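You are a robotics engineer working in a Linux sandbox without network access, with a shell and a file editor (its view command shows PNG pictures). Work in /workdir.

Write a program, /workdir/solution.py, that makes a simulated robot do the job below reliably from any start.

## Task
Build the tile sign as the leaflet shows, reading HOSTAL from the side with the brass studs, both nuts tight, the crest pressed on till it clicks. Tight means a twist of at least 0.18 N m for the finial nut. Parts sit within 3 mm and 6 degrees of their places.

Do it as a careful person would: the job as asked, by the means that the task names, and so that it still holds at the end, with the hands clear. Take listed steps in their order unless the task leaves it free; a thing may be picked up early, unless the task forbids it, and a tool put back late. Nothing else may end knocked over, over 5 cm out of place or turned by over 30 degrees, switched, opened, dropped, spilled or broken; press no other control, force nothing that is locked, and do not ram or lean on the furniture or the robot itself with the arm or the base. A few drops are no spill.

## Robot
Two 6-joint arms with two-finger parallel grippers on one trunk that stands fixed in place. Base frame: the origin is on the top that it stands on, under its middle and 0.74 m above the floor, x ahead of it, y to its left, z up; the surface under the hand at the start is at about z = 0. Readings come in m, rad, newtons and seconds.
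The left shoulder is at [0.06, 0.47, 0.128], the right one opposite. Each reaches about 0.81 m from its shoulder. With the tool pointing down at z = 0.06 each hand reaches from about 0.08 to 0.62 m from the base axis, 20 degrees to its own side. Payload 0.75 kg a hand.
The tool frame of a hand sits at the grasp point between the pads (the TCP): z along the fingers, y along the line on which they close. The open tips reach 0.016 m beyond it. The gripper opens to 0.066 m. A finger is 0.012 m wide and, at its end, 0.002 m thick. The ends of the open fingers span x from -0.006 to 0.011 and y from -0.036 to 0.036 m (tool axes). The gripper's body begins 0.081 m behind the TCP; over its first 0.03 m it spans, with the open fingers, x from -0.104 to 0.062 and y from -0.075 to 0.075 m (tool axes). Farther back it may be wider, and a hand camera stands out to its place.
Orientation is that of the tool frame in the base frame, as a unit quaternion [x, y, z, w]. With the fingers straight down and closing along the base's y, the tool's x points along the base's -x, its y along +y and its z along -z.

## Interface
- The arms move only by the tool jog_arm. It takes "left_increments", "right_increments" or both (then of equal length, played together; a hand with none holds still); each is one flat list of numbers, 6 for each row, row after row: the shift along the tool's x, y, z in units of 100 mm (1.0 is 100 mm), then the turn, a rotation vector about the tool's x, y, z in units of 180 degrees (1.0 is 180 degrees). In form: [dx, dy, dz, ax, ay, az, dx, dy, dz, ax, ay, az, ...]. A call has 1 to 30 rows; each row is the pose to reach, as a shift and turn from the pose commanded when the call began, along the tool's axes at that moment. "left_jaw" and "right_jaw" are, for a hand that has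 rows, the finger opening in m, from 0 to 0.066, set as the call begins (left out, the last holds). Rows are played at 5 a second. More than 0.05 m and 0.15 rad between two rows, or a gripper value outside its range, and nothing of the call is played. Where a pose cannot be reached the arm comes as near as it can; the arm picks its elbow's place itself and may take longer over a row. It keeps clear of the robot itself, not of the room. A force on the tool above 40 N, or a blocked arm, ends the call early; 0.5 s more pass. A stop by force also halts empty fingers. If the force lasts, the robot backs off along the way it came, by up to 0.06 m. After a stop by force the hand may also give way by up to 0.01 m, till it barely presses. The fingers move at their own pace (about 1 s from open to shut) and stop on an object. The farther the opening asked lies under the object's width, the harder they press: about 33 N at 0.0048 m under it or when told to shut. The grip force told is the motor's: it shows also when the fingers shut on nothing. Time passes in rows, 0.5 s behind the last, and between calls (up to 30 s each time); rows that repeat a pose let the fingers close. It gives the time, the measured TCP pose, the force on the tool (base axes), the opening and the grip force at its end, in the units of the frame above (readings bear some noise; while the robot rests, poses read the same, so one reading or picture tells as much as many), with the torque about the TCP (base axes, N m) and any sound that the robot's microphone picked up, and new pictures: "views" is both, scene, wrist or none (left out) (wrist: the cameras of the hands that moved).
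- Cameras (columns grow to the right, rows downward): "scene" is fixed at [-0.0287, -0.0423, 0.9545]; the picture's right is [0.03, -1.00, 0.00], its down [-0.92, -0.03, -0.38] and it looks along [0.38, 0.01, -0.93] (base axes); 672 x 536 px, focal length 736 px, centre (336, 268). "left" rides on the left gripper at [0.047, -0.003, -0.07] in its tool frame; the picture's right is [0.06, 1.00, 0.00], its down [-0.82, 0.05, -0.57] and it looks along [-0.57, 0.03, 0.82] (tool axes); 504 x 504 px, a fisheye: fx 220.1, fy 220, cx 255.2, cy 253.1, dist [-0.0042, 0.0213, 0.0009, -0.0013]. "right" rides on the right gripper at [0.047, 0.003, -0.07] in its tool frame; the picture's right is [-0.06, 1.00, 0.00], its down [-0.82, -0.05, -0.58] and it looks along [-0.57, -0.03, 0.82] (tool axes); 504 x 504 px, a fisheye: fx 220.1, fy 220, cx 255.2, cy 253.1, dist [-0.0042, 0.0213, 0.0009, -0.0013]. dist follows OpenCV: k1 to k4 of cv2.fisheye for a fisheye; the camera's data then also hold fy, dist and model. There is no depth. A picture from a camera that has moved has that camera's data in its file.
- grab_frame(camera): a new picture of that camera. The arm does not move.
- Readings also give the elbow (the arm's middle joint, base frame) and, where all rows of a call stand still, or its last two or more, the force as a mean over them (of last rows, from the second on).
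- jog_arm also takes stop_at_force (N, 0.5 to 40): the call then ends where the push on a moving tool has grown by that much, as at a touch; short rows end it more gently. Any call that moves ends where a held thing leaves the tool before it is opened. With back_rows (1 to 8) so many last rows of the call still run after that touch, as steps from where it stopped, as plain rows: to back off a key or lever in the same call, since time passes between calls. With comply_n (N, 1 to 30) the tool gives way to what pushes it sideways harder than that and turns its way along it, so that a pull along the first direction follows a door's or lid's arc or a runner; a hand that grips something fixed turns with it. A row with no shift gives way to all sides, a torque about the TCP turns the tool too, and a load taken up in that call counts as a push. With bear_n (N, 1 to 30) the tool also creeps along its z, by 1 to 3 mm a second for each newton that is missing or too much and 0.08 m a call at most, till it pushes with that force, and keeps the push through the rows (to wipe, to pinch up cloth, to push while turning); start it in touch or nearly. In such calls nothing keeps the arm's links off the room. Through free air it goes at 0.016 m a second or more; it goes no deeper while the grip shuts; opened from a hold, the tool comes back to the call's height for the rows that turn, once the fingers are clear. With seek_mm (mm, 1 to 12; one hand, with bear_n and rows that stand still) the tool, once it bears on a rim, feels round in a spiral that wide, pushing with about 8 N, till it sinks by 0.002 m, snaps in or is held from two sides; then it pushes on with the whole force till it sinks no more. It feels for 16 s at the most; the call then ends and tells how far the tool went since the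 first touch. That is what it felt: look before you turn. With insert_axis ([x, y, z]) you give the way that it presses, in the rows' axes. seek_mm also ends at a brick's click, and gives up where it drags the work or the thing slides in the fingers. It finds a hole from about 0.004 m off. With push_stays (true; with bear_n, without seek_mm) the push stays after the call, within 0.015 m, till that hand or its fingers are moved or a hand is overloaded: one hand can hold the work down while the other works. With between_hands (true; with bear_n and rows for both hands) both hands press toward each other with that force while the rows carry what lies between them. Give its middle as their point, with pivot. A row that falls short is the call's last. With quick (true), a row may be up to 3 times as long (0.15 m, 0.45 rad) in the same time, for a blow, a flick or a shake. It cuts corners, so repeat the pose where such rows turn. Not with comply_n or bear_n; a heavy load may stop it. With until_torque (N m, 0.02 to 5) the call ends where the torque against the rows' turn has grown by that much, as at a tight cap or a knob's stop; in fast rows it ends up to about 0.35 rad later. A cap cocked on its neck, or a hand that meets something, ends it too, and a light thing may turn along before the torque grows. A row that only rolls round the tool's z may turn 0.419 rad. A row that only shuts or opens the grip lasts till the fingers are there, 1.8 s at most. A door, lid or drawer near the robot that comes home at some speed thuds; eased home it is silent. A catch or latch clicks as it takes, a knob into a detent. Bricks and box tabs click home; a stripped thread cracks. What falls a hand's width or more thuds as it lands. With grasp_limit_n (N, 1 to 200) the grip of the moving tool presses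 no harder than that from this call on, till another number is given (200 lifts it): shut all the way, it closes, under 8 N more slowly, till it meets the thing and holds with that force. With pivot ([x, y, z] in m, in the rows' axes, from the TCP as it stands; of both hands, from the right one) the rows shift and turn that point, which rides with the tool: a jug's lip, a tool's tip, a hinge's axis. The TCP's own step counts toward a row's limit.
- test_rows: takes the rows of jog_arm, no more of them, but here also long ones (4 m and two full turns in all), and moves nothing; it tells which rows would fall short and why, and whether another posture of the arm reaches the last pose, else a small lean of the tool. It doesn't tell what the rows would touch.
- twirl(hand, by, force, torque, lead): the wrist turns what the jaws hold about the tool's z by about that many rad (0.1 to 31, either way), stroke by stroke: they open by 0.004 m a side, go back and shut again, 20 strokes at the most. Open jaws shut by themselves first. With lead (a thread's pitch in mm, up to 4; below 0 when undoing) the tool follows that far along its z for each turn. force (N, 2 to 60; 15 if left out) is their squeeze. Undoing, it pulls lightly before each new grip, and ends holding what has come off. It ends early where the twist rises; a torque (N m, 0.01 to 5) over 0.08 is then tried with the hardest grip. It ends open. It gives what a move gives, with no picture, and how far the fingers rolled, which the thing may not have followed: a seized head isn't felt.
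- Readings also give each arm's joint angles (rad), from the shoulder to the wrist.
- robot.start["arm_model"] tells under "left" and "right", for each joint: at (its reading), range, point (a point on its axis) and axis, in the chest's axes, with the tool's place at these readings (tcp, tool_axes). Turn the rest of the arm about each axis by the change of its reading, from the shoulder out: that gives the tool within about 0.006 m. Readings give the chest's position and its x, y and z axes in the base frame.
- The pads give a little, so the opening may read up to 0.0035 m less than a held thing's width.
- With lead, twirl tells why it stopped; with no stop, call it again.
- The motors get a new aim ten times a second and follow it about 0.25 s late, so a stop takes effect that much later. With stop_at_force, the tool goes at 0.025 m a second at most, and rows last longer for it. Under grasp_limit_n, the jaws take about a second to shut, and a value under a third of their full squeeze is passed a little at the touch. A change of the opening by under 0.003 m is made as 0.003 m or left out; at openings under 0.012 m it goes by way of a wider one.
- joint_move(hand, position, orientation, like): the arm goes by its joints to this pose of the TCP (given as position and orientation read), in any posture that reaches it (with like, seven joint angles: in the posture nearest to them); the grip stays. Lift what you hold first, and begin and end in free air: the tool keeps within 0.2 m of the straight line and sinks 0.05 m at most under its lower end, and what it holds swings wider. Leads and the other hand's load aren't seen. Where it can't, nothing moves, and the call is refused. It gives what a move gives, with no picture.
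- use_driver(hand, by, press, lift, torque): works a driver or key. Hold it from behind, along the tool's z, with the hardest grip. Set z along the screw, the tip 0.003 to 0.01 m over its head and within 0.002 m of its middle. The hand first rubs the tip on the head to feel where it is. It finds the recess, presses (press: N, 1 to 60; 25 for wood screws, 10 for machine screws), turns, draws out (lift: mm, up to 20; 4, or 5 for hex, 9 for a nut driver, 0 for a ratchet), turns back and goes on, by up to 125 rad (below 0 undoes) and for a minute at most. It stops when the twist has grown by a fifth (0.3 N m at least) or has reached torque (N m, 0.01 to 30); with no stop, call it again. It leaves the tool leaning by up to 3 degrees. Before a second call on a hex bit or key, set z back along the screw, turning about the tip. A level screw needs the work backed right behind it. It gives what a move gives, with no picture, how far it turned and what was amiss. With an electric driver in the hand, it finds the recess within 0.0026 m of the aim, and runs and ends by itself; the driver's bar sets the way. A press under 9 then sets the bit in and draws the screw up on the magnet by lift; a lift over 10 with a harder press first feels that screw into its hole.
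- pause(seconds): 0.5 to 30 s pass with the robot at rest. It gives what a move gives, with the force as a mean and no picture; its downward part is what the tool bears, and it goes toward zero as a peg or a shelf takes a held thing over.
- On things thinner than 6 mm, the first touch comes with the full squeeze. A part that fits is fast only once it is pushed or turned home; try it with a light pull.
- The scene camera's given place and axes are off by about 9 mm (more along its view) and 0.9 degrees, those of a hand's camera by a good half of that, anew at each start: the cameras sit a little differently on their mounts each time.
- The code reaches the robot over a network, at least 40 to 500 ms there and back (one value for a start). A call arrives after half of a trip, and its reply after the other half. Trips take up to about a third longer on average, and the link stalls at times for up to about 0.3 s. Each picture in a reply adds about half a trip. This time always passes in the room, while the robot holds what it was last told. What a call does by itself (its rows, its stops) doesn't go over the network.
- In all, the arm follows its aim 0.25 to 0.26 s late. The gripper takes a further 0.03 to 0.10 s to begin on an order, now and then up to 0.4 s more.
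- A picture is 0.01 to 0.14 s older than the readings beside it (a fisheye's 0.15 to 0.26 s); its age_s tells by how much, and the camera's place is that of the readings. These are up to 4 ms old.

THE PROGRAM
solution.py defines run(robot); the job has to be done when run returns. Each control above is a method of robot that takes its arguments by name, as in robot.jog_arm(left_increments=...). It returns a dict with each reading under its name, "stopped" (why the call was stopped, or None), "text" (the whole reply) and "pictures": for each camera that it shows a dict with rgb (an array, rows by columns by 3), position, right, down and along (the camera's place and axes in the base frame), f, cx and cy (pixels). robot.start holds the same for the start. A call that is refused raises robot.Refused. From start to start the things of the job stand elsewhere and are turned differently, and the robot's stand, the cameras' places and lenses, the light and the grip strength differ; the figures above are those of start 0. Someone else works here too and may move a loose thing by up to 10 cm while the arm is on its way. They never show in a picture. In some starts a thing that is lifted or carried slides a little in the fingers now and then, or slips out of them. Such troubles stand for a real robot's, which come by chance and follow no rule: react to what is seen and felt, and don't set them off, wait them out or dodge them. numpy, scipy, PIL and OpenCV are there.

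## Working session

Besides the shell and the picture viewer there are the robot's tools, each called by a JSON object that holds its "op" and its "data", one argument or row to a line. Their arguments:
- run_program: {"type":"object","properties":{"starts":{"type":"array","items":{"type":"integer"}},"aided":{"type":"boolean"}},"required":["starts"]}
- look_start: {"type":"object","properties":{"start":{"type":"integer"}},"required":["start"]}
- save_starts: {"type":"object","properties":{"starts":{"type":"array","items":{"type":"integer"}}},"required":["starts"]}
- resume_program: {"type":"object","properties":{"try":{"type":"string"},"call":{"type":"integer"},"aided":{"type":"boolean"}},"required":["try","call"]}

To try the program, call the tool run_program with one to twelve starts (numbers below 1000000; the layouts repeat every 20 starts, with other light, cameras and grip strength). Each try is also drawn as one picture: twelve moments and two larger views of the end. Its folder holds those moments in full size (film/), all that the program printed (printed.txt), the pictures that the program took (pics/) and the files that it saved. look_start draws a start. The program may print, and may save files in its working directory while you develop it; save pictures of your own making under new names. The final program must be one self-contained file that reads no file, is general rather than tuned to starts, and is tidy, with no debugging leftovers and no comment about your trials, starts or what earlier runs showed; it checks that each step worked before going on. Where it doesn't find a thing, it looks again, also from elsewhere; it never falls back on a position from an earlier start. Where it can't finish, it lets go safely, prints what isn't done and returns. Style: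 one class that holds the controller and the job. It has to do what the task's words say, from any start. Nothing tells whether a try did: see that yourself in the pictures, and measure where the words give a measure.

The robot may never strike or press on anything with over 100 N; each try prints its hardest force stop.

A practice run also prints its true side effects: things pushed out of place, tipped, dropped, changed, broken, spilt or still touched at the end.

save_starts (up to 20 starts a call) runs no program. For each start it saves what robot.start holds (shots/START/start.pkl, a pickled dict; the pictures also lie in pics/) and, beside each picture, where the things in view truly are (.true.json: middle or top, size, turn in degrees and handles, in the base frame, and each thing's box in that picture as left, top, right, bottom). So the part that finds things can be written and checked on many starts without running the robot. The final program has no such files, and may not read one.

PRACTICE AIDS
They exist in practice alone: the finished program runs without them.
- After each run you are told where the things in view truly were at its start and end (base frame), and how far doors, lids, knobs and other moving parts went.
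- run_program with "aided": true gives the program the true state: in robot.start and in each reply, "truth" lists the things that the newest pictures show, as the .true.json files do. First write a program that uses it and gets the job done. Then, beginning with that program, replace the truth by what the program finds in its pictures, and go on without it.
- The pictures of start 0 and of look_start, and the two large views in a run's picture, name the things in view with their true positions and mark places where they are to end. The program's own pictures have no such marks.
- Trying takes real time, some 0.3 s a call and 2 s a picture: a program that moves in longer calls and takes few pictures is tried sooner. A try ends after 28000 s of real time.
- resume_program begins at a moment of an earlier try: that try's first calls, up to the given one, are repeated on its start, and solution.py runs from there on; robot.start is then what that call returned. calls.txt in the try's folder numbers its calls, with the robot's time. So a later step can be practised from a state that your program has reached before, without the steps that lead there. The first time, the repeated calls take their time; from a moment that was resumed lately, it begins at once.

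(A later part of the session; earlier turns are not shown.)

```bash
cd /workdir; sed -n 290,560p src/d_see.py
```

```text
        lines = edges[kept[shown], 0] - eye
        shown[shown] = cast(scene, eye, unit(lines))[0] > np.linalg.norm(lines, axis=1) - 0.4 * MM
        kept, pixels, normals = kept[shown], pixels[shown], normals[shown]
        cells = np.column_stack([pixels // 2.5, np.arctan2(*normals.T) % np.pi // 0.8, owner[kept]])
        apart = np.unique(cells, axis=0, return_index=True)[1]
        kept, pixels, normals = kept[apart], pixels[apart], normals[apart]
        beside = pixels + np.array([-1.6, -0.35, 0.35, 1.6])[:, None, None] * normals
        _, paint, colour = cast(scene, eye, sight_lines(view.camera.lens, beside.reshape(-1, 2)) @ camera[:3, :3].T)
        colour = colour.reshape(4, -1, 3)
        outer, step, other = np.linalg.norm(np.diff(colour, axis=0), axis=2)
        clean = (step > 22) & (outer + other < 0.5 * step) & (paint.reshape(4, -1) != PAINT['unknown']).all(0)
        behind, ahead = colour[1:3, clean]
        return Record(owners=things, owner=owner[kept[clean]], points=edges[kept[clean], 0], pixels=pixels[clean],
                      normals=normals[clean], steps=ahead - behind, hues=unit(ahead + behind),
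                      glow=(behind - ahead).sum(1) / (behind + ahead).sum(1))

    def edge_slopes(self, camera, edges):
        """How each filter slot moves each edge sample along its normal, in pixels."""
        frame = self.frame(camera)
        local = apply(inverse(frame), edges.points)
        moved = project(camera.lens, local + 1e-6 * frame[:3, None, :3])
        pull = ((moved - edges.pixels) * edges.normals).sum(-1).T / 1e-6
        wrench = np.hstack([pull, np.cross(edges.points, pull)])
        slopes = -wrench @ self.sensitivity(camera)
        for index, owner in enumerate(edges.owners):
            slopes[edges.owner == index] += wrench[edges.owner == index] @ self.sensitivity(owner)
        slopes[:, camera.slots[6]] = edges.glow
        return slopes

    def refine(self, view, expected_edges):
        """An iterated, robust Kalman update by the edges of one picture, searched ever more narrowly."""
        camera, total = view.camera, np.zeros(len(self.doubt))
        posterior = self.doubt
        for narrowing in 0.6 ** np.arange(9):
            edges = expected_edges()
            edges.fitting = edges.visible = np.zeros(len(edges.owner), bool)
            if len(edges.owner) < 8:
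                break
            slopes = self.edge_slopes(camera, edges)
            spread = np.sqrt(np.maximum(((slopes @ self.doubt) * slopes).sum(1), 0))
            reach = np.maximum(np.minimum(3 * spread, 70) * narrowing, 2.5)
            offsets, found, edges.visible = search_edges(view.image, view.free, edges, reach)
            offsets = offsets - camera.bloom * edges.glow + slopes @ total
            trust = found * np.minimum(1, 50 / np.bincount(edges.owner)[edges.owner]) / (0.16 * reach) ** 2
            estimate = total
            for width in (0.7, 0.5, 0.35, 0.25, 0.25):
                weights = trust / (1 + ((offsets - slopes @ estimate) / (width * reach)) ** 2) ** 2
                weighted = slopes.T * weights
                posterior = np.linalg.solve(np.eye(len(total)) + self.doubt @ weighted @ slopes, self.doubt)
                estimate = posterior @ weighted @ offsets
            edges.fitting = found & (np.abs(offsets - slopes @ estimate) < 0.9)
            step, total = estimate - total, estimate
            self.correct(step, camera)
            if reach.max() < 4 and np.abs(slopes @ step).max() < 0.7:
                break
        self.doubt = (posterior + posterior.T) / 2
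        return edges

    def correct(self, step, camera):
        for arm in self.arms:
            arm.offset = arm.offset + step[arm.slots]
        cameras = {id(each): each for each in (camera, self.arms[0].camera, self.arms[1].camera)}.values()
        for each in cameras:
            each.bloom += step[each.slots[6]]
        for item in [*self.known(), *cameras]:
            item.pose = nudge(item.pose, step[item.slots[:6]])

    @staticmethod
    def judge(edges):
        """Notes for each thing how many edge samples should show, and what share of them does."""
        for index, thing in enumerate(edges.owners):
            showing = (edges.fitting | edges.visible)[edges.owner == index]
            thing.samples, thing.support = len(showing), showing.sum() / max(len(showing), 1)

    # -------------------------------------------------------------------------------- finding

    def evidence(self, view, thing):
        """For each of a thing's paints and each pixel: how much better it explains the pixel than other things do."""
        tints, (depth, paint, _) = tint(view.image), self.render(view, without=thing)
        enlarge = functools.partial(cv2.resize, dsize=view.free.shape[::-1], interpolation=cv2.INTER_NEAREST)
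        explained = np.ones_like(view.free)
        for letter in WORD.replace(thing.name, '') if thing.name in WORD else ():
            explained = np.minimum(explained, misfit(tints, PAINT[letter]) + 0.02)
        for index in np.unique(paint):
            around = enlarge(cv2.dilate((paint == index).astype(np.uint8), np.ones((3, 3)))) > 0
            explained = np.where(around, np.minimum(explained, misfit(tints, index)), explained)
        usable = view.free * enlarge((paint != PAINT['room']).astype(np.uint8))
        paints = np.unique(thing.shape.skin[:, 7]).astype(int)
        own = np.array([misfit(tints, index) for index in paints])
        gains = usable * np.clip(2 * (explained - own) / (explained + own + 0.02), -0.5, 1)
        return Record(gains=gains.astype(np.float16), layer=np.searchsorted(paints, range(len(PAINTS))),
                      usable=usable > 0, depth=enlarge(depth.astype(np.float32)),
                      camera=self.frame(view.camera), lens=view.camera.lens)

    @staticmethod
    def merit(skin, frames, clues):
        """For each pose: the evidence summed over the skin in view, and the amount of that skin."""
        points, paints = apply(frames, skin[:, :3]), skin[:, 7].astype(int)
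        normals = skin[:, 3:6] @ np.swapaxes(frames[:, :3, :3], 1, 2)
        total = seen = 0
        for clue in clues:
            lines = points - clue.camera[:3, 3]
            depth = np.sqrt(np.einsum('nkc,nkc->nk', lines, lines))
            pixels = project(clue.lens, lines @ clue.camera[:3, :3]).round().astype(int)
            column, row = np.moveaxis(pixels.clip(0, len(clue.usable) - 1), -1, 0)
            weight = np.maximum(-np.einsum('nkc,nkc->nk', lines, normals) / depth, 0) / np.maximum(depth, 0.15)
            weight *= clue.usable[row, column] & (clue.depth[row, column] > depth - 0.01)
            total, seen = total + (weight * clue.gains[clue.layer[paints], row, column]).sum(1), seen + weight.sum(1)
        return total, seen

    def place_board(self):
        """Believes the board to lie where its outline takes in most of the board-coloured pixels."""
        self.board.pose, spots, gains = None, [], []
        for view in self.views:
            clue = self.evidence(view, self.board)
            rows, columns = 5 * np.argwhere(clue.usable[::5, ::5]).T
            lines = sight_lines(clue.lens, np.column_stack([columns, rows])) @ clue.camera[:3, :3].T
            spots.append(clue.camera[:3, 3] + lines * (BOARD_TOP - clue.camera[2, 3]) / lines[:, 2:])
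            gains.append(clue.gains[clue.layer[PAINT['board']], rows, columns].astype(float))
        spots, gains, half = np.vstack(spots), np.concatenate(gains), self.board.shape.corners[:, :2].max(0)
        best = pose(0.35 * X)
        for spread in np.geomspace(0.1, 0.005, 6):
            frames = np.r_[[best], nudge(best, self.random.normal(size=(150, 6)) * spread * (0.5, 1, 0, 0, 0, 0.7))]
            best = max(frames, key=lambda frame: (np.abs(apply(inverse(frame), spots)[:, :2]) < half).all(1) @ gains)
        self.put(self.board, None, best, (30, 30, 0.3), (0.1, 0.1, 5))

    def resting(self, thing, frames):
        """The poses lowered or raised onto the board or the table, the bar's onto its rests."""
        corners = apply(frames, thing.shape.corners[::1 + len(thing.shape.corners) // 250])
        lift = (self.floor(corners) - corners[..., 2]).max(1)
        if thing is self.bar:
            lift += 10 * MM * (np.abs(apply(inverse(self.board.pose), frames[:, :3, 3])[:, 0] + 0.105) < 0.025)
        return pose(np.outer(lift, Z)) @ frames

    def sightings(self, paint, clues, count):
        """Sight lines, as eyes and directions, drawn at random from the pixels that show a paint."""
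        found = [np.r_[0.3 * X + Z, -Z, 1e-6]]
        for clue in clues:
            gains = clue.gains[clue.layer[paint]].astype(np.float32)
            rows, columns = 2 * np.argwhere(cv2.blur(gains, (3, 3))[::2, ::2] > 0.2).T
            lines = sight_lines(clue.lens, np.column_stack([columns, rows])) @ clue.camera[:3, :3].T
            found.append(np.column_stack([np.tile(clue.camera[:3, 3], (len(lines), 1)), lines,
                                          np.maximum(gains[rows, columns], 0) ** 3 * (lines[:, 2] < -0.2)]))
        found = np.vstack(found)
        return np.split(self.random.choice(found[:, :6], count, p=found[:, 6] / found[:, 6].sum()), 2, axis=1)

    def search(self, thing, rest, clues, lean=0):
        """The pose that the pictures' colours favour, among those that rest in a given way or lean from it."""
        skin = thing.shape.skin
        skin = skin[(skin[:, 7] != PAINT['cream']) & (skin[:, 3:6] @ rest[2, :3] > -0.5 - lean)]
        skin = self.random.choice(skin, 250, p=skin[:, 6] / skin[:, 6].sum())
        upper = skin[skin[:, 3:6] @ rest[2, :3] > -0.5]
        paint = PAINT[thing.paint] if (upper[:, 7] == PAINT[thing.paint]).any() else PAINT['clay']
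        eyes, lines = self.sightings(paint, clues, 800)
        swing = 0.3 if thing is self.leaflet else np.pi
        size = np.linalg.norm(np.ptp(apply(rest, thing.shape.corners), axis=0)[:2]) / 3
        frames = pose(0.3 * X) @ turn(Z, self.random.uniform(-swing, swing, len(lines))) @ rest
        frames = self.resting(thing, nudge(frames, self.random.normal(size=(800, 6)) * lean * (0, 0, 0, 0.5, 0.5, 0)))
        spots = apply(frames, self.random.choice(skin[skin[:, 7] == paint, None, :3], len(lines)))[:, 0]
        frames[:, :3, 3] += eyes + lines * (spots[:, 2:] - eyes[:, 2:]) / lines[:, 2:] - spots
        frames, centre = self.resting(thing, frames), pose(thing.shape.skin[:, :3].mean(0))
        for spread in np.geomspace(0.005 + size / 5, MM, 9 + 9 * lean):
            best = frames[np.argsort(-self.merit(skin, frames, clues)[0])[:12]]
            steps = self.random.normal(size=(120, 6)) * spread * (1, 1, lean / 2, lean / size, lean / size, 1 / size)
            moved = nudge(np.tile(best, (10, 1, 1)) @ centre, steps) @ inverse(centre)
            frames = self.resting(thing, moved)
            frames[:, 2, 3] += lean * np.maximum(moved - frames, 0)[:, 2, 3]
            frames = np.vstack([best, frames])
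        return frames[np.argmax(self.merit(skin, frames, clues)[0])]

    def colour_match(self, thing, frame, clues):
        """How well the pictures show the thing's telling colours at a pose, from -0.5 to 1."""
        skin = thing.shape.skin
        skin = skin[np.isin(skin[:, 7], (PAINT[thing.paint], PAINT['clay']))]
        total, seen = self.merit(skin, frame[None], clues)
        return total[0] / (seen[0] + 0.1 * len(skin))

    def fit_alone(self, thing, view):
        """Fits one thing's edges in a kept view."""
        kept = view.camera.pose
        self.doubt[self.spare_slots] = self.doubt[:, self.spare_slots] = 0
        self.doubt[self.spare_slots[:6], self.spare_slots[:6]] = np.repeat((0.7 * MM, 0.1 * DEG), 3) ** 2
        edges = self.refine(view, lambda: self.thing_edges(view, [thing]))
        view.camera.pose = kept
        return edges

    def try_pose(self, thing, frame, views):
        """Fits the thing's edges in kept views, from a pose on; gives the samples that fit, and all."""
        self.put(thing, self.board, frame, 0, 0)
        self.loosen(thing, 15 if thing is self.leaflet else 4)
        fitting = []
        for view in views * 2:
            self.loosen(thing, 3 if thing is self.leaflet else 0.8)
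            fitting.append(self.fit_alone(thing, view).fitting)
        fitting = np.concatenate(fitting[len(views):])
        return fitting.sum(), len(fitting)

    def proposals(self, thing, clues):
        """Groups of poses that the colours suggest: a part's home, a tile's likeliest holder, then anywhere.

        What a fruitless group covers in the pictures is left out of the next search.
        """
        if thing.brought and self.stand.pose is not None:
            yield self.frame(self.stand) @ pose(np.outer((0, 5 * MM), Z)) @ thing.homes[0]
        if thing.name in WORD:
            holders = [self.board.pose @ pose((x * MM, y * MM, BOARD_TOP)) @ turn(Z, yaw)
                       for x, y in HOLDERS for yaw in (0, np.pi)]
            yield [max(holders, key=lambda frame: self.colour_match(thing, frame, clues))]
        for _ in range(3):
            frames = []
            for rest, lean in itertools.product(thing.rests + thing.falls * thing.tumbled, range(1 + thing.tumbled)):
                frame = self.search(thing, rest, clues, lean)
                centre = pose(apply(frame, thing.shape.skin[:, :3].mean(0)))
                twins = 8 if thing.paint == 'brass' and rest[2, 2] < 0 else 2
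                frames += list(centre @ turn(Z, np.arange(twins) * 2 * np.pi / twins) @ inverse(centre) @ frame)
            yield frames
            clues = [self.without_patch(clue, apply(frames[0], thing.shape.points)) for clue in clues]

    @staticmethod
    def without_patch(clue, points):
        """The evidence with the neighbourhood of some points blanked."""
        kept = np.ones(clue.usable.shape, np.uint8)
        for pixel in project(clue.lens, apply(inverse(clue.camera), points)).round().astype(int):
            cv2.circle(kept, pixel.tolist(), 10, 0, -1)
        return Record(**{**vars(clue), 'gains': clue.gains * kept})

    def find(self, thing, views):
        """Searches pictures for a thing that stands or lies somewhere; tells whether it was found.

        Colours propose poses, and the one whose edges fit best is taken.
        """
        thing.parent, thing.pose, results = self.board, None, []
        clues = [self.evidence(view, thing) for view in views]
        for frames in self.proposals(thing, clues):
            for frame in frames:
                if self.colour_match(thing, frame, clues) > 0.05:
                    shown = [self.merit(thing.shape.skin, frame[None], [clue])[1][0] for clue in clues]
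                    fitting, samples = self.try_pose(thing, frame, [views[k] for k in np.argsort(shown)[::-1][:4]])
                    match = self.colour_match(thing, self.frame(thing), clues)
                    if match > 0.08 and match * (fitting - 0.4 * samples - 8) > 3:
                        results.append(((fitting - 0.3 * samples) * match ** 0.5, self.frame(thing)))
            thing.pose = None
            if results:
                self.put(thing, self.board, max(results, key=lambda result: result[0])[1], 0, 0)
                if thing.name in WORD:
                    thing.upright = 0 if thing.tumbled else 1
                    self.heed_print(thing, views)
                frame = self.frame(thing)
                self.put(thing, self.stand if self.engaged(thing, frame) else self.board, frame, 0, 0)
                self.loosen(thing, 2)
                return True
        return False

    def nearest_home(self, part, frame):
        """The home, in the stand's frame, that is turned most like a pose."""
        turned = (inverse(self.frame(self.stand)) @ frame)[:3, :3]
        return max(part.homes, key=lambda home: (home[:3, :3] * turned).sum())

    def engaged(self, part, frame):
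        """Whether a part in this pose sits in its home, or straight over it on its way in."""
        if not part.brought or self.stand.pose is None:
            return False
        home = self.frame(self.stand) @ self.nearest_home(part, frame)
        apart = difference(frame, home)
        return np.linalg.norm(apart[:2]) < 4 * MM and -4 * MM < apart[2] < part.rise / 2 and (
            frame[:3, 2] @ home[:3, 2] > 0.98 and (part.paint == 'brass' or abs(apart[5]) < 0.2))
```

```bash
cd /workdir; cat src/e_move.py
```

```text
    # --------------------------------------------------------------------------------- moving

    def jog(self, arm, rows, **options):
        """Plays commanded postures in one call."""
        tools = links(arm.shoulder, np.vstack([arm.aim, rows]))[-1]
        steps = difference(inverse(tools[0]) @ tools[1:], pose()) / np.repeat((0.1, np.pi), 3)
        options[arm.name + '_increments'] = steps.ravel().tolist()
        reply = self.take_readings(self.robot.jog_arm(**options))
        arm.aim = rows[-1]
        if reply['stopped']:
            self.lose_aim(arm)
        if arm.holding and arm.opening < arm.grasp.width - 4.5 * MM:
            thing, arm.holding = arm.holding, None
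            if thing.parent is arm:
                self.lose(thing, f'the {thing.name} slipped out of the fingers')
        return reply

    @staticmethod
    def lose_aim(arm):
        """After a move that ended by itself, the command can only be guessed from the readings."""
        arm.aim, arm.heading, arm.synced = arm.joints - arm.droop, np.zeros(6), False

    def synchronise(self, arm):
        """Makes the robot's commanded pose known again, by an absolute move on the spot."""
        self.lose_aim(arm)
        tool = links(arm.shoulder, arm.aim)[-1]
        self.take_readings(self.robot.joint_move(
            hand=arm.name, position=tool[:3, 3].tolist(), like=np.insert(arm.signs * arm.aim, 2, 0).tolist(),
            orientation=Rotation.from_matrix(tool[:3, :3]).as_quat().tolist()))
        arm.synced = True

    def follow(self, arm, path, pace, touching=False):
        """Follows closely spaced postures, commanding each joint ahead by its friction and droop.

        The droop is learned anew from where the arm comes to rest, unless it may touch something.
        """
        commands, anchor = [arm.aim], path[0]
        for joints in path:
            moved = np.abs(joints - anchor) > 0.001
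            arm.heading = np.where(moved, np.sign(joints - anchor), arm.heading)
            anchor = np.where(moved, joints, anchor)
            commands.append(joints - arm.droop + FRICTION * arm.heading)
        rows = np.vstack([evenly(arm.shoulder, np.array(commands), pace)[1:], commands[-1]])
        for first in range(0, len(rows), 22):
            reply = self.jog(arm, rows[first:first + 22])
            if reply['stopped']:
                raise RuntimeError(f'the {arm.name} arm was stopped: {reply["stopped"]}')
        if not touching and np.linalg.norm(reply[arm.name + '_wrist_force']) < 11:
            droop = arm.joints - arm.aim + FRICTION * arm.heading
            if np.abs(droop).max() > 0.12:
                self.lose_aim(arm)
                raise RuntimeError(f'the {arm.name} arm fell short of its aim')
            arm.droop = droop
        return reply

    def postures(self, arm, tools):
        """The joint readings at which the tool truly stands at poses."""
        return joints_for(arm.shoulder, tools) - arm.offset

    def reach(self, arm, tool, pace=0.008, touching=False):
        """Moves the tool in a straight line."""
        start = self.frame(arm)
        path = self.postures(arm, nudge(start, np.linspace(0, 1, 25)[:, None] * difference(tool, start)))
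        if np.abs(np.diff(path, axis=0)).max() > 0.1 or (np.abs(path - path.clip(LOWEST, HIGHEST)) > 0.12).any():
            raise RuntimeError(f'a pose is out of the {arm.name} arm\'s reach')
        return self.follow(arm, path, pace, touching)

    def miss(self, arm, tool, points):
        """How far points that ride with the hand are from where a tool pose would put them."""
        return apply(self.frame(arm), points) - apply(tool, points)

    def creep(self, arm, tool, points, touching=False):
        """Sinks to a tool pose's height, taking up only a part of the points' other misses.

        Whole corrections would reverse the stiff joints and overshoot.
        """
        here, miss = self.frame(arm), self.miss(arm, tool, points)
        spokes = apply(here, points) - apply(here, points.mean(0))
        twist = np.cross(spokes, miss).sum(0) / ((spokes ** 2).sum() + 0.04 ** 2)
        sink = miss[:, 2].mean() if touching else miss[:, 2].min()
        return self.reach(arm, nudge(here, -np.r_[0.6 * miss[:, :2].mean(0), sink, 0.6 * twist]), 0.003, touching)

    def roll(self, arm, angle, **options):
        """Turns the last joint alone, to an angle."""
        count = int(abs(angle - arm.aim[5]) / 0.4) + 1
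        return self.jog(arm, np.linspace(arm.aim, np.r_[arm.aim[:5], angle], count + 1)[1:], **options)

    def set_jaws(self, arm, opening, newtons=200):
        jaw = {arm.name + '_jaw': float(np.clip(opening, 0, 0.066))}
        return self.jog(arm, np.array([arm.aim] * 2), grasp_limit_n=newtons, **jaw)

    def obstacles(self, arm=None, without=None):
        """Points on all that stands about and, for a given arm, on the other arm and its load."""
        parts = [(thing.shape, self.frame(thing)) for thing in self.known()
                 if thing is not without and (arm is None or thing is not arm.holding)]
        parts += [(self.robot_body, pose())] + (self.arm_parts(self.other(arm)) if arm else [])
        return np.vstack([apply(frame, body.points) for body, frame in parts])

    def clearance(self, arm, joints, opening, obstacles, load=None):
        """The least gap between an arm in a posture, with its load, and obstacles or the floor."""
        frames = links(arm.shoulder, joints + arm.offset)
        parts = [(hand_shape(opening and round(opening / MM)), frames[-1]), (LIMB, frames[3])]
        parts += [(load.shape, frames[-1] @ load.pose)] if load else []
        corners = np.vstack([apply(frame, body.corners) for body, frame in parts])
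        return min((corners[:, 2] - self.floor(corners)).min(), *[gap(*part, obstacles) for part in parts])

    def travel(self, arm, goal):
        """Moves through free air to a posture, over or round what is in the way."""
        if not arm.synced:
            self.synchronise(arm)
        room = functools.partial(self.clearance, arm, opening=arm.opening, obstacles=self.obstacles(arm),
                                 load=arm.holding)
        ends = np.array([arm.joints, goal])
        tight = np.array([room(joints) for joints in ends]) - 3 * MM
        lifts = np.array([(0, -1, 0, 0, np.cos(joints[3]), 0) for joints in ends])
        for attempt in range(120):
            height, stray = (0.12 * attempt, 0) if attempt < 5 else (self.random.uniform(0, 0.6), 0.1 + attempt / 250)
            vias = np.clip(ends + height * lifts + stray * self.random.normal(size=(2, 6)), LOWEST, HIGHEST)
            stops = [ends[0], *vias, ends[1]]
            path = np.vstack([np.linspace(start, end, 40) for start, end in zip(stops, stops[1:])])
            checked = evenly(arm.shoulder, path, 0.02)
            way = np.linspace((0, 1), (1, 0), len(checked)) * 0.02 * (len(checked) - 1)
            needed = np.minimum((tight + 0.2 * way).min(1), 0.025)
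            if all(room(checked[k]) >= needed[k] for k in self.random.permutation(len(checked))):
                return self.follow(arm, path, 0.02 if arm.holding else 0.035)
        raise RuntimeError(f'there is no free way for the {arm.name} arm')

    def hover(self, arm, x, y, z, tilt):
        """Takes the hand to a place on its own side, pointing down or tilted forward by some degrees."""
        goal = self.postures(arm, pose((x, arm.side * y, z)) @ turn(Y, np.pi - tilt * DEG))
        if np.abs(goal - arm.joints).max() > 0.08:
            self.travel(arm, goal)

    def park(self, arm):
        self.hover(arm, 0.22, 0.36, 0.25, 0)

    def watch(self, arm, point, keep_clear=np.zeros((0, 3)), nearest=0.15, lines=np.zeros((1, 3))):
        """Takes a hand to where its camera has a close and open view of a point, rather along one of some lines."""
        count = 2000
        toward = unit(self.random.normal(size=(count, 3)) * (1, 1, 0.4) - 0.9 * Z)
        ranges = self.random.triangular(nearest, nearest, 0.45, count)
        eyes = point - ranges[:, None] * toward
        tools = tool_pose(eyes, toward, self.random.normal(size=(count, 3))) @ pose(-arm.camera.pose[:3, 3])
        joints = self.postures(arm, tools)
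        costs = strain(joints) + 12 * ranges + 0.1 * np.abs(joints - arm.joints).sum(1)
        costs += 4 * (toward[:, 2] + 0.6) ** 2 - 3 * np.minimum((toward @ lines.T).max(1), 0.6)
        obstacles = np.vstack([self.obstacles(arm), keep_clear])
        scene = [(thing.shape, self.frame(thing)) for thing in self.known()] + self.arm_parts(self.other(arm))
        for k in np.argsort(costs)[:np.isfinite(costs).sum()]:
            sights = unit(point + 0.012 * np.r_[np.eye(3), -np.eye(3)] - eyes[k])
            if (cast(scene, eyes[k], sights)[0] > ranges[k] - 0.045).all() and (
                    self.clearance(arm, joints[k], arm.opening, obstacles) > 0.04):
                self.travel(arm, joints[k])
                return True
        return False

    # ------------------------------------------------------------------------------- planning

    def hindrance(self, arm, tool, width, rise, obstacles):
        """How cramped a hand is that comes to a grasp and goes straight up by `rise`; infinite if it cannot."""
        tools = np.r_[tool @ pose(np.outer((0, -0.02, -0.055), Z)), pose(np.outer((0.5, 1), rise * Z)) @ tool]
        joints = self.postures(arm, tools)
        room = np.minimum(joints - LOWEST, HIGHEST - joints).min()
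        if room < -0.04 or np.ptp(joints, axis=0).max() > 1 or not all(
                self.clearance(arm, each, min(width + 0.018, 0.066), obstacles) > 0 for each in joints):
            return np.inf
        body = min(self.clearance(arm, each, None, obstacles) for each in joints)
        return 5 * max(1 - room / 0.2, 0) ** 2 + 7 * max(1 - body / 0.013, 0) ** 2

    @staticmethod
    def share(giving, taking):
        """Whether two hands can hold a thing by these grasps without coming near each other."""
        for spare in ((0, 18), (0, 0), (18, 0)):
            first, second = (hand_shape(min(round(grasp.width / MM) + extra, 66))
                             for grasp, extra in zip((giving, taking), spare))
            points = apply(inverse(giving.pose) @ taking.pose, second.points)
            body = second.points[:, 2] < -0.06
            if gap(first, pose(), points[~body]) < 3.5 * MM or gap(first, pose(), points[body]) < 0.025:
                return False
        return True

    def lift_for(self, thing):
        """How far a thing is to be lifted from where it is: out of the stand, if it has got in there."""
        centre = apply(self.frame(thing), thing.shape.centres[:1])
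        return thing.rise if gap(self.stand.shape, self.frame(self.stand), centre) < 0.03 else LIFT

    def free_spots(self, thing, count):
        """Poses, turned at random, of places on the board with room for a thing."""
        obstacles = self.obstacles(without=thing)
        spots = apply(self.board.pose, self.random.uniform((-0.13, -0.36, 0), (0.12, 0.36, 0), (400, 3)))
        room = np.array([np.linalg.norm(obstacles[:, :2] - spot[:2], axis=1).min() for spot in spots])
        chosen = np.argsort(-np.minimum(room, 0.07), kind='stable')[:count]
        return pose(spots[chosen]) @ turn(Z, self.random.uniform(-np.pi, np.pi, count))

    def stations(self, thing):
        """Poses at which a thing may change grasp: lying on the board, and held in the air."""
        lying = [self.resting(thing, self.free_spots(thing, 70) @ seat) for seat in thing.seats]
        spots = self.random.uniform((0.22, -0.1, 0.22), (0.34, 0.1, 0.32), (600, 3))
        held = pose(spots) @ turn(self.random.normal(size=spots.shape) * 1.3)
        return np.reshape(lying, (-1, 4, 4)), held[apply(held, thing.shape.corners)[..., 2].min(1) > 0.16]

    def plan(self, thing):
        """The cheapest chain of holds that takes a thing to one of its homes.

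        A hold is an arm, a grasp and the thing's pose. Holds come in pairs: where a grasp
        is taken and where it is given up. They are checked only when the search gets to them.
        """
        obstacles, goals = self.obstacles(without=thing), self.frame(self.stand) @ thing.homes
        holder = next((arm for arm in self.arms if arm.holding is thing), None)
        grasps = list(thing.grasps)
        if holder:
            grasps.append(Record(**{**vars(holder.grasp), 'pose': inverse(thing.pose)}))
        lying, held = self.stations(thing)
        frames = np.r_[[self.frame(thing)], goals, lying, held]
        kinds = np.repeat(['start', 'goal', 'board', 'air'], (1, len(goals), len(lying), len(held)))
        poses = np.array([grasp.pose for grasp in grasps])
        tools = frames[:, None] @ poses
        awkward = np.array([grasp.cost for grasp in grasps]) / 2 + (kinds != 'air')[:, None] * (
            (1 + tools[..., 2, 2]) + 0.3 * np.maximum(tools[..., 2, 0], 0))
        lowest = (tools[..., 2, :3] @ hand_shape(None).corners.T).min(-1) + tools[..., 2, 3]
        awkward[lowest < np.where(kinds == 'air', 0.16, 0)[:, None]] = np.inf
        awkward[tools[..., 2, 3] - 0.2 * tools[..., 2, 2] < 0.11] = np.inf
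        awkward[np.ix_(kinds == 'goal', [not grasp.final for grasp in grasps])] = np.inf
        costs = [strain(self.postures(arm, tools)) + awkward for arm in self.arms]
        facing = poses[:, :3, 2] @ poses[:, :3, 2].T
        crowding = np.where(facing < 0.1, 4 + 3 * (1 + facing) ** 2, np.inf)
        rises = dict(start=self.lift_for(thing), goal=thing.rise, board=LIFT, air=0)

        @functools.lru_cache(maxsize=None)
        def cramped(side, grasp, station):
            return self.hindrance(self.arms[side], tools[station, grasp], grasps[grasp].width,
                                  rises[kinds[station]], obstacles)

        endings = {}
        for side, grasp in np.ndindex(2, len(grasps)):
            options = sorted((costs[side][k, grasp], k) for k in np.flatnonzero(kinds == 'goal'))
            endings[side, grasp] = min(((cost + cramped(side, grasp, k), k) for cost, k in options[:2]
                                        if cost < np.inf), default=(np.inf, 0))
        queue, visited = [], set()

        def consider(cost, holds, checked=False):
            if cost < np.inf:
                rest = 0 if kinds[holds[-1][2]] == 'goal' else min(endings[holds[-1][:2]][0], 5)
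                heapq.heappush(queue, (cost + rest, cost, holds, checked))

        for side, grasp in [(self.arms.index(holder), len(grasps) - 1)] if holder else endings:
            consider(0 if holder else costs[side][0, grasp], [(side, grasp, 0)], holder is not None)
        while queue:
            _, cost, holds, checked = heapq.heappop(queue)
            side, grasp, station = holds[-1]
            if kinds[station] == 'goal':
                return [Record(arm=self.arms[side], grasp=grasps[grasp], frame=frames[station], kind=kinds[station])
                        for side, grasp, station in holds]
            if (side, grasp) in visited:
                continue
            if not checked:
                if kinds[station] != 'air' or self.share(grasps[holds[-2][1]], grasps[grasp]):
                    consider(cost + sum(cramped(*hold) for hold in holds[-2:]), holds, True)
                continue
            visited.add((side, grasp))
            ending, goal = endings[side, grasp]
            consider(cost + ending, holds + [(side, grasp, goal)])
            for taker in (0, 1):
                changing = np.select([kinds[:, None] == 'board', (kinds[:, None] == 'air') & (taker != side)],
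                                     [3, crowding[grasp]], np.inf)
                totals = costs[side][:, grasp, None] + costs[taker] + changing
                for taken in np.flatnonzero(totals.min(0)[:len(thing.grasps)] < np.inf):
                    for station in np.argsort(totals[:, taken])[:4]:
                        consider(cost + totals[station, taken], holds + [(side, grasp, station), (taker, taken, station)])
        raise RuntimeError(f'no chain of grasps takes the {thing.name} to its place')
```

```bash
cd /workdir; cat src/f_job.py
```

```text
    # ------------------------------------------------------------------------------- surveying

    def tour(self, attempt):
        """Takes fresh pictures of the table with the free hands, on later attempts from other places."""
        self.views = []
        for arm in self.arms:
            self.park(arm)
            self.look(arm)
        for arm in [arm for arm in self.arms if not arm.holding]:
            for x, y, z, tilt in TOUR:
                if not attempt:
                    self.hover(arm, x, y, z, tilt)
                elif not self.watch(arm, self.random.uniform((x - 0.08, y - 0.12, 0), (x + 0.15, y + 0.2, 0))
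                                    * (1, arm.side, 0) + 0.03 * Z, nearest=0.24):
                    continue
                self.look(arm)
            self.park(arm)

    def find_board(self):
        for attempt in range(4):
            self.board.pose, self.views = None, []
            for arm in self.arms:
                self.hover(arm, 0.22 + 0.03 * attempt, 0.33 - 0.04 * attempt, 0.24, 0)
                self.look(arm)
            self.place_board()
            supports = []
            for arm in self.arms:
                self.look(arm)
                supports.append(self.board.support)
            if min(supports) > 0.45:
                return
        raise RuntimeError('the board was not found')

    def survey(self, wanted):
        """Looks for all things whose places are not known, until the wanted ones are found; gives those missing."""
        for attempt in range(4):
            if any(thing.pose is None for thing in wanted):
                self.tour(attempt)
                for thing in self.things:
                    if thing.pose is None:
                        self.find(thing, self.views)
        return [thing for thing in wanted if thing.pose is None]

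    def look_closer(self, thing):
        """Finds a small or fallen thing anew in pictures from close by, which show better how it lies."""
        point = apply(self.frame(thing), thing.shape.centres[0])
        arm = self.arms[int(point[1] < 0)]
        self.park(self.other(arm))
        self.views = []
        for line in (X, Y, -Y):
            if self.watch(arm, point, nearest=0.17, lines=line[None]):
                self.look(arm)
        if self.views and not self.find(thing, self.views):
            self.lose(thing, f'the {thing.name} is not where it seemed to be')

    # ------------------------------------------------------------------------------- handling

    def settle(self, arm, tool, tolerance):
        """Goes to a pose and corrects until the fingertips are within a tolerance of their place."""
        for _ in range(5):
            self.reach(arm, tool)
            if np.linalg.norm(self.miss(arm, tool, 0.012 * Z)) < tolerance:
                break

    def take(self, arm, thing, grasp):
        """Closes a hand on a thing, wherever it stands or is held."""
        def backed(distance):
            return self.frame(thing) @ grasp.pose @ pose(-distance * Z)

        self.set_jaws(arm, grasp.width + 0.018)
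        self.travel(arm, self.postures(arm, backed(0.055)))
        for distance in (0.028, 0.006):
            view = self.look(arm)
            if thing.parent is self.board:
                self.track(thing, view)
                self.expect(thing, 0.4)
            if self.clearance(arm, self.postures(arm, backed(0)), None, self.obstacles(without=thing)) <= 0:
                raise RuntimeError(f'there is no room to take the {thing.name} this way')
            self.settle(arm, backed(distance), 3.5 * MM)
        self.settle(arm, backed(0), 1.5 * MM)
        self.grip(arm, thing, grasp)
        believed = inverse(self.frame(arm)) @ self.frame(thing)
        slide = difference(believed, inverse(grasp.pose)) * (1, 0, 1, 0, 1, 0)
        self.put(thing, arm, self.frame(arm) @ nudge(inverse(grasp.pose), slide), (1.5, 1, 1.5), (1, 2, 1))
        arm.holding, arm.grasp = thing, grasp

    def grip(self, arm, thing, grasp, newtons=200):
        """Shuts the fingers, and checks by their opening that the thing is between them."""
        self.set_jaws(arm, 0, newtons)
        if not -4.5 * MM < arm.opening - grasp.width < 2.5 * MM:
            if thing.parent is self.other(arm):
                raise RuntimeError(f'the {thing.name} could not be handed over')
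            self.lose(thing, f'the fingers missed the {thing.name}')

    def let_go(self, arm):
        """Opens a hand and draws it back along its fingers."""
        arm.holding = None
        self.set_jaws(arm, arm.opening + 0.018)
        self.reach(arm, self.frame(arm) @ pose(-0.055 * Z), 0.015, touching=True)

    def carry(self, arm, frame):
        """Takes the held thing to a pose in free air, and sees whether it has slid in the fingers."""
        self.travel(arm, self.postures(arm, frame @ inverse(arm.holding.pose)))
        self.look(arm)

    def observe(self, arm, points, tools=(), lines=None):
        """Has the other hand look at points of this hand's load, by default across the plane in which it may slide.

        It keeps out of this hand's way to some tool poses.
        """
        helper, tool = self.other(arm), self.frame(arm)
        way = np.vstack([apply(each, hand_shape(66).points) for each in (tool, *tools)])
        self.unsettle(arm.holding, (2.5, 0.3, 2.5), (0.3, 3, 0.3))
        for point in sorted(points, key=lambda point: -arm.side * point[1]):
            if self.watch(helper, point, way, lines=np.outer((1, -1), tool[:3, 1]) if lines is None else lines):
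                self.look(helper)

    def show_print(self, arm):
        """Holds a tile up with its face toward the other hand's camera, to see which way up it is."""
        tile, frames = arm.holding, self.stations(arm.holding)[1]
        tools = frames @ inverse(tile.pose)
        self.carry(arm, frames[np.argmin(
            strain(self.postures(arm, tools)) + 2 * tools[:, 2, 2] + 4 * frames[:, :3, 0] @ (0, -arm.side, 0.5))])
        self.observe(arm, apply(self.frame(tile), tile.shape.centres[:1]), lines=self.frame(tile)[None, :3, 0])
        if self.heed_print(tile, self.views[-1:]):
            arm.grasp = Record(width=arm.grasp.width, cost=0, final=False)

    def hand_over(self, giver, hold):
        """Passes a thing to the other hand, unless it turns out to have slid too far for that."""
        thing, corners = giver.holding, giver.holding.shape.corners
        self.carry(giver, hold.frame)
        self.observe(giver, apply(self.frame(thing), thing.shape.centres[:1]))
        if self.share(Record(pose=inverse(thing.pose), width=giver.grasp.width), hold.grasp):
            if np.abs(apply(self.frame(thing), corners) - apply(hold.frame, corners)).max() > 0.01:
                self.carry(giver, hold.frame)
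            self.take(hold.arm, thing, hold.grasp)
            self.let_go(giver)
            self.park(giver)

    def set_down(self, arm, frame):
        thing = arm.holding
        self.carry(arm, pose(LIFT * Z) @ frame)
        for height in (0.012, 0.004):
            self.settle(arm, pose(height * Z) @ frame @ inverse(thing.pose), 3 * MM)
        self.reach(arm, pose(-2 * MM * Z) @ frame @ inverse(thing.pose), 0.003, touching=True)
        self.put(thing, self.board, frame, 0, 0)
        thing.tumbled = False
        self.loosen(thing, 4)
        self.let_go(arm)
        self.look(arm)

    def fetch(self, thing):
        """Gets a part into a hand in a grasp that can fit it.

        Gives the arm, the chosen home, and whether the part is engaged there already.
        """
        for _ in range(10):
            first, second, *rest = self.plan(thing)
            arm = first.arm
            self.park(self.other(arm))
            if thing.parent is self.stand:
                self.take(arm, thing, first.grasp)
                return arm, self.nearest_home(thing, self.frame(thing)), True
            if arm.holding is None:
                self.take(arm, thing, first.grasp)
                self.reach(arm, pose(self.lift_for(thing) * Z) @ self.frame(arm), touching=True)
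            elif thing.upright < 1:
                self.show_print(arm)
            elif second.kind == 'air':
                self.hand_over(arm, rest[0])
            elif second.kind == 'board':
                self.set_down(arm, second.frame)
            else:
                return arm, inverse(self.frame(self.stand)) @ second.frame, False
        raise RuntimeError(f'the {thing.name} could not be brought into a fitting grasp')

    # -------------------------------------------------------------------------------- fitting

    def above(self, arm, home, height_mm):
        """The tool pose that holds the part at a height above its home; the crest's home shares the bar's play."""
        play = self.bar.pose[:2, 3] if arm.holding is self.crest else (0, 0)
        return self.frame(self.stand) @ pose((*play, height_mm * MM)) @ home @ inverse(arm.holding.pose)

    def bring(self, arm, home, height_mm, sights):
        """Carries the part over its home, and has the other hand look at points of it, given in millimetres."""
        arm.holding.brought = True
        self.carry(arm, self.above(arm, home, height_mm) @ arm.holding.pose)
        self.expect(self.stand, 0.45)
        self.settle(arm, self.above(arm, home, height_mm - 4), 5 * MM)
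        self.observe(arm, apply(self.frame(self.stand) @ home, np.array(sights) * MM),
                     [self.above(arm, home, height) for height in (0, height_mm / 2)])

    def look_both(self):
        for arm in self.arms:
            self.look(arm)
            self.expect(self.stand, 0.45)

    def enter(self, arm, home, keys, gate, depth):
        """Lines up the part's key points over an opening, and eases them in by a depth; all is in millimetres.

        The opening takes hold of the part `gate` above its home. A part that lags
        behind the hand's aim has met a rim, and is lifted and lined up again.
        """
        part = arm.holding

        def aim(height):
            return self.above(arm, aside @ home, gate + height), apply(part.pose, np.array(keys) * MM)

        def level():
            return self.miss(arm, *aim(0))[:, 2].max() / MM

        for attempt in range(7):
            aside = pose(np.r_[self.random.normal(size=2), 0] * 0.22 * MM * attempt)
            self.settle(arm, aim(13)[0], 4 * MM)
            for approach in range(6):
                self.reach(arm, aim(9)[0])
                self.creep(arm, *aim(6))
                if not approach:
                    self.look_both()
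                for height in (4, 2):
                    self.creep(arm, *aim(height))
                if np.abs(self.miss(arm, *aim(2))[:, :2]).max() < (0.8 + 0.15 * approach) * MM:
                    break
            for height in np.arange(-3, -depth - 9, -4):
                self.creep(arm, *aim(height), touching=True)
                if not -depth - 1.5 < level() < height + 6:
                    break
            self.unsettle(self.stand, (0.2, 0.2, 0), (0, 0, 0.05))
            self.unsettle(part, (0.7, 0.2, 0.7), (0.2, 1.3, 0.2))
            self.look_both()
            if level() < -depth:
                return
            self.reach(arm, pose((9 - level()) * MM * Z) @ self.frame(arm), touching=True)
        raise RuntimeError(f'the {part.name} would not go in')

    def leave(self, arm, home):
        """Lets go of a part that has been brought home."""
        self.put(arm.holding, self.stand, self.frame(self.stand) @ home, (1, 1, 3), 1)
        arm.holding.fitted = True
        self.let_go(arm)

    def insert_tile(self, tile):
        arm, home, engaged = self.fetch(tile)
        if not engaged:
            self.bring(arm, home, 95, [(0, 0, 70)])
            top = END_TOP if tile.name in (WORD[0], WORD[-1]) else POST_TOP
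            self.enter(arm, home, ((0, -25, 0), (0, 25, 0)), top - RAIL_TOP, top - POST_TOP + 7)
            for height in (32, 15):
                self.reach(arm, self.above(arm, home, height), 0.005, touching=True)
        self.reach(arm, self.above(arm, home, -1), 0.005, touching=True)
        self.leave(arm, home)

    def place_bar(self, bar):
        arm, home, engaged = self.fetch(bar)
        if not engaged:
            holes = np.array([(0, -STUD_OUT, 0), (0, STUD_OUT, 0)])
            self.bring(arm, home, 38, holes + 20 * Z)
            self.enter(arm, home, holes, STUD_TOP - END_TOP, 4.5)
        self.reach(arm, self.above(arm, home, -2), 0.003, touching=True)
        self.leave(arm, home)

    def assign_studs(self, nut, other):
        """Gives each nut the stud that lies more on its side."""
        seats = sorted(pose(np.array([(0, end * STUD_OUT, END_TOP + BAR_THICK) for end in (-1, 1)]) * MM),
                       key=lambda seat: (self.frame(self.stand) @ seat)[1, 3],
                       reverse=self.frame(nut)[1, 3] > self.frame(self.stand if other.pose is None else other)[1, 3])
        nut.homes, other.homes = (seat @ turn(Z, np.arange(12) * 30 * DEG) for seat in seats)

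    def screw_nut(self, nut):
        """Sets a nut on its stud, runs it down with a light grip, and tightens it with a firm one."""
        if nut.homes is None:
            self.assign_studs(nut, self.nuts[nut is self.nuts[0]])
        arm, home, engaged = self.fetch(nut)
        if not engaged:
            self.bring(arm, home, 35, [(0, 0, 15)])
            self.enter(arm, home, ((0, 0, 0),), STUD_TOP - END_TOP - BAR_THICK, 2.5)
            self.reach(arm, self.above(arm, home, 1), 0.003, touching=True)
            if self.miss(arm, self.above(arm, home, 0), np.zeros(3))[2] < 4 * MM:
                self.lose(self.stand, f'the {nut.name} sank beside its stud')
            self.park(self.other(arm))
        seat = self.frame(self.stand) @ nut.homes[0]
        self.put(nut, self.stand, seat @ pose((inverse(seat) @ self.frame(nut))[2, 3] * Z), 0.3, 0.3)
        arm.holding, snug, enough = None, False, TIGHT
        for _ in range(18):
            if snug:
                twist = self.tighten(arm)
                if twist > enough:
                    nut.fitted = True
                    return self.let_go(arm)
                snug, enough = twist > 0.15, max(enough - 0.03, 0.26)
            else:
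                snug = self.roll(arm, STROKE, until_torque=0.12)['stopped'] is not None
            self.regrip(arm, nut, snug)
        raise RuntimeError(f'the {nut.name} did not come tight')

    def regrip(self, arm, nut, firmly):
        """Opens, turns back, and takes the nut anew: lightly on the tool's axis, or firmly mid-pad."""
        def tool(aside):
            axis = self.frame(nut) @ arm.grasp.pose
            return tool_pose(axis[:3, 3], axis[:3, 2], self.frame(arm)[:3, 1]) @ pose(-aside * X)

        self.set_jaws(arm, arm.grasp.width + 0.016)
        if np.linalg.norm(self.miss(arm, tool(0), 0.012 * Z)[:2]) > 7 * MM:
            raise RuntimeError(f'the fingers slid off the {nut.name}')
        self.roll(arm, -STROKE)
        self.unsettle(nut, (0, 0, 1.2), 0)
        self.look(arm)
        self.settle(arm, tool(2.5 * MM * firmly), (1.2 if firmly else 2.5) * MM)
        self.grip(arm, nut, arm.grasp, 200 if firmly else 18)

    def tighten(self, arm):
        """Turns on in small steps, until the twist is ample or the fingers wander; gives the twist reached.

        The twist rises and falls as the fingers ride over the nut's facets, so its peak is what counts.
        """
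        start, twists = self.frame(arm), [0, 0]
        while len(twists) < 20 and sorted(twists)[-2] <= TIGHT and (
                np.linalg.norm(self.miss(arm, start, 0.012 * Z)[:2]) < 4.5 * MM):
            twists.append(self.roll(arm, arm.aim[5] + 0.04)[arm.name + '_wrist_torque'][2])
        return sorted(twists)[-2]

    def press_crest(self, crest):
        arm, home, engaged = self.fetch(crest)
        keys = np.array(((0, -10, -STEM_END), (0, 10, -STEM_END)))
        if not engaged:
            self.bring(arm, home, 35, [(0, 0, -25)])
            self.enter(arm, home, keys, TENON_TOP - BAR_THICK, 3.2)
        self.sounds = []
        for height in (2, 0):
            self.creep(arm, self.above(arm, home, height), apply(crest.pose, keys * MM), touching=True)
        rest, point = arm.aim, self.frame(crest)[:3, 3]
        levers = np.array([np.cross(point - frame[:3, 3], -Z) @ frame[:3, :3] @ axis
                           for (axis, _), frame in zip(CHAIN, links(arm.shoulder, arm.joints + arm.offset))])
        for newtons in range(8, 40, 5):
            stopped = self.jog(arm, np.array([rest + newtons * levers / STIFFNESS] * 3))['stopped']
            clicked = any(word in sound for sound in self.sounds for word in ('snap', 'click'))
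            if clicked or stopped:
                break
        self.jog(arm, np.linspace(arm.aim, arm.joints - arm.droop, 5)[1:])
        if not clicked:
            raise RuntimeError('the crest did not click')
        self.leave(arm, home)

    def inspect(self, part):
        """Checks in pictures that a fitted part sits in its place."""
        point = apply(self.frame(part), part.shape.corners.max(0) * (0, 0, 0.8))
        for attempt in range(4):
            arm = self.arms[attempt % 2]
            if attempt < 2 or self.watch(arm, point):
                self.look(arm)
                error = min(np.abs(apply(part.pose, part.shape.corners) - apply(home, part.shape.corners))[:, 2].max()
                            for home in part.homes)
                if part.samples >= 25 and part.support > 0.5:
                    part.fitted = error < 3 * MM
                    if part.fitted:
                        return
        self.lose(part, f'the {part.name} does not sit in its place')

    # -------------------------------------------------------------------------------- the job

    def withdraw(self):
        """After a mishap, gets the hands out of whatever they are near, free hands first."""
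        for arm in sorted(self.arms, key=lambda arm: arm.holding is not None):
            with contextlib.suppress(RuntimeError):
                self.synchronise(arm)
                if arm.holding and arm.holding.parent is arm:
                    self.set_jaws(arm, 0)
                    if self.frame(arm.holding)[2, 3] < 0.15:
                        self.reach(arm, pose(arm.holding.rise * Z) @ self.frame(arm), touching=True)
                elif arm.holding or self.frame(arm)[2, 3] < 0.16 or (
                        self.clearance(arm, arm.joints, arm.opening, self.obstacles(arm)) < 0.02):
                    self.let_go(arm)
        for arm in self.arms:
            if not arm.holding:
                self.set_jaws(arm, 0.066)
        for thing in self.known():
            if thing.parent is self.board:
                self.loosen(thing, 2)

    def install(self, part, fit):
        """Fits a part and checks it; after a mishap, finds it again and tries anew."""
        self.stand.doubted = 0
        for attempt in range(9):
            try:
                if attempt:
                    self.withdraw()
                missing = self.survey([self.stand, part])
                if missing:
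                    raise RuntimeError(f'the {missing[0].name} was not found')
                if part.parent is self.board and (part.tumbled or part.paint == 'brass'):
                    self.look_closer(part)
                part.fitted = part.fitted and part.parent is self.stand
                if not part.fitted:
                    fit(part)
                return self.inspect(part)
            except (RuntimeError, self.robot.Refused) as mishap:
                print(f'{part.name}: {mishap}')
        raise RuntimeError(f'the {part.name} could not be fitted')

    def put_away(self, arm):
        """Lays what a hand still holds on a free place of the board."""
        thing = arm.holding
        frames = self.resting(thing, self.free_spots(thing, 70) @ pose(rotation=self.frame(thing)[:3, :3]))
        obstacles = self.obstacles(arm)
        for frame in sorted(frames, key=lambda frame: strain(self.postures(arm, frame @ inverse(thing.pose)))):
            if self.hindrance(arm, frame @ inverse(thing.pose), arm.grasp.width, LIFT, obstacles) < 5:
                return self.set_down(arm, frame)

    def build(self):
        """Does the leaflet's steps in their order, and leaves the hands clear."""
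        try:
            self.find_board()
            self.survey(self.things)
            for tile in self.tiles:
                self.install(tile, self.insert_tile)
            self.install(self.bar, self.place_bar)
            for nut in self.nuts:
                self.install(nut, self.screw_nut)
            self.install(self.crest, self.press_crest)
            print('The sign is built.')
        except (RuntimeError, self.robot.Refused) as mishap:
            left = [part.name for part in (*self.tiles, self.bar, *self.nuts, self.crest) if not part.fitted]
            print(f'Stopped, as {mishap}. Not fitted: {", ".join(left)}.')
            with contextlib.suppress(RuntimeError, self.robot.Refused):
                self.withdraw()
        for arm in self.arms:
            with contextlib.suppress(RuntimeError, self.robot.Refused):
                if arm.holding:
                    self.put_away(arm)
                self.park(arm)


def run(robot):
    SignBuilder(robot).build()
```

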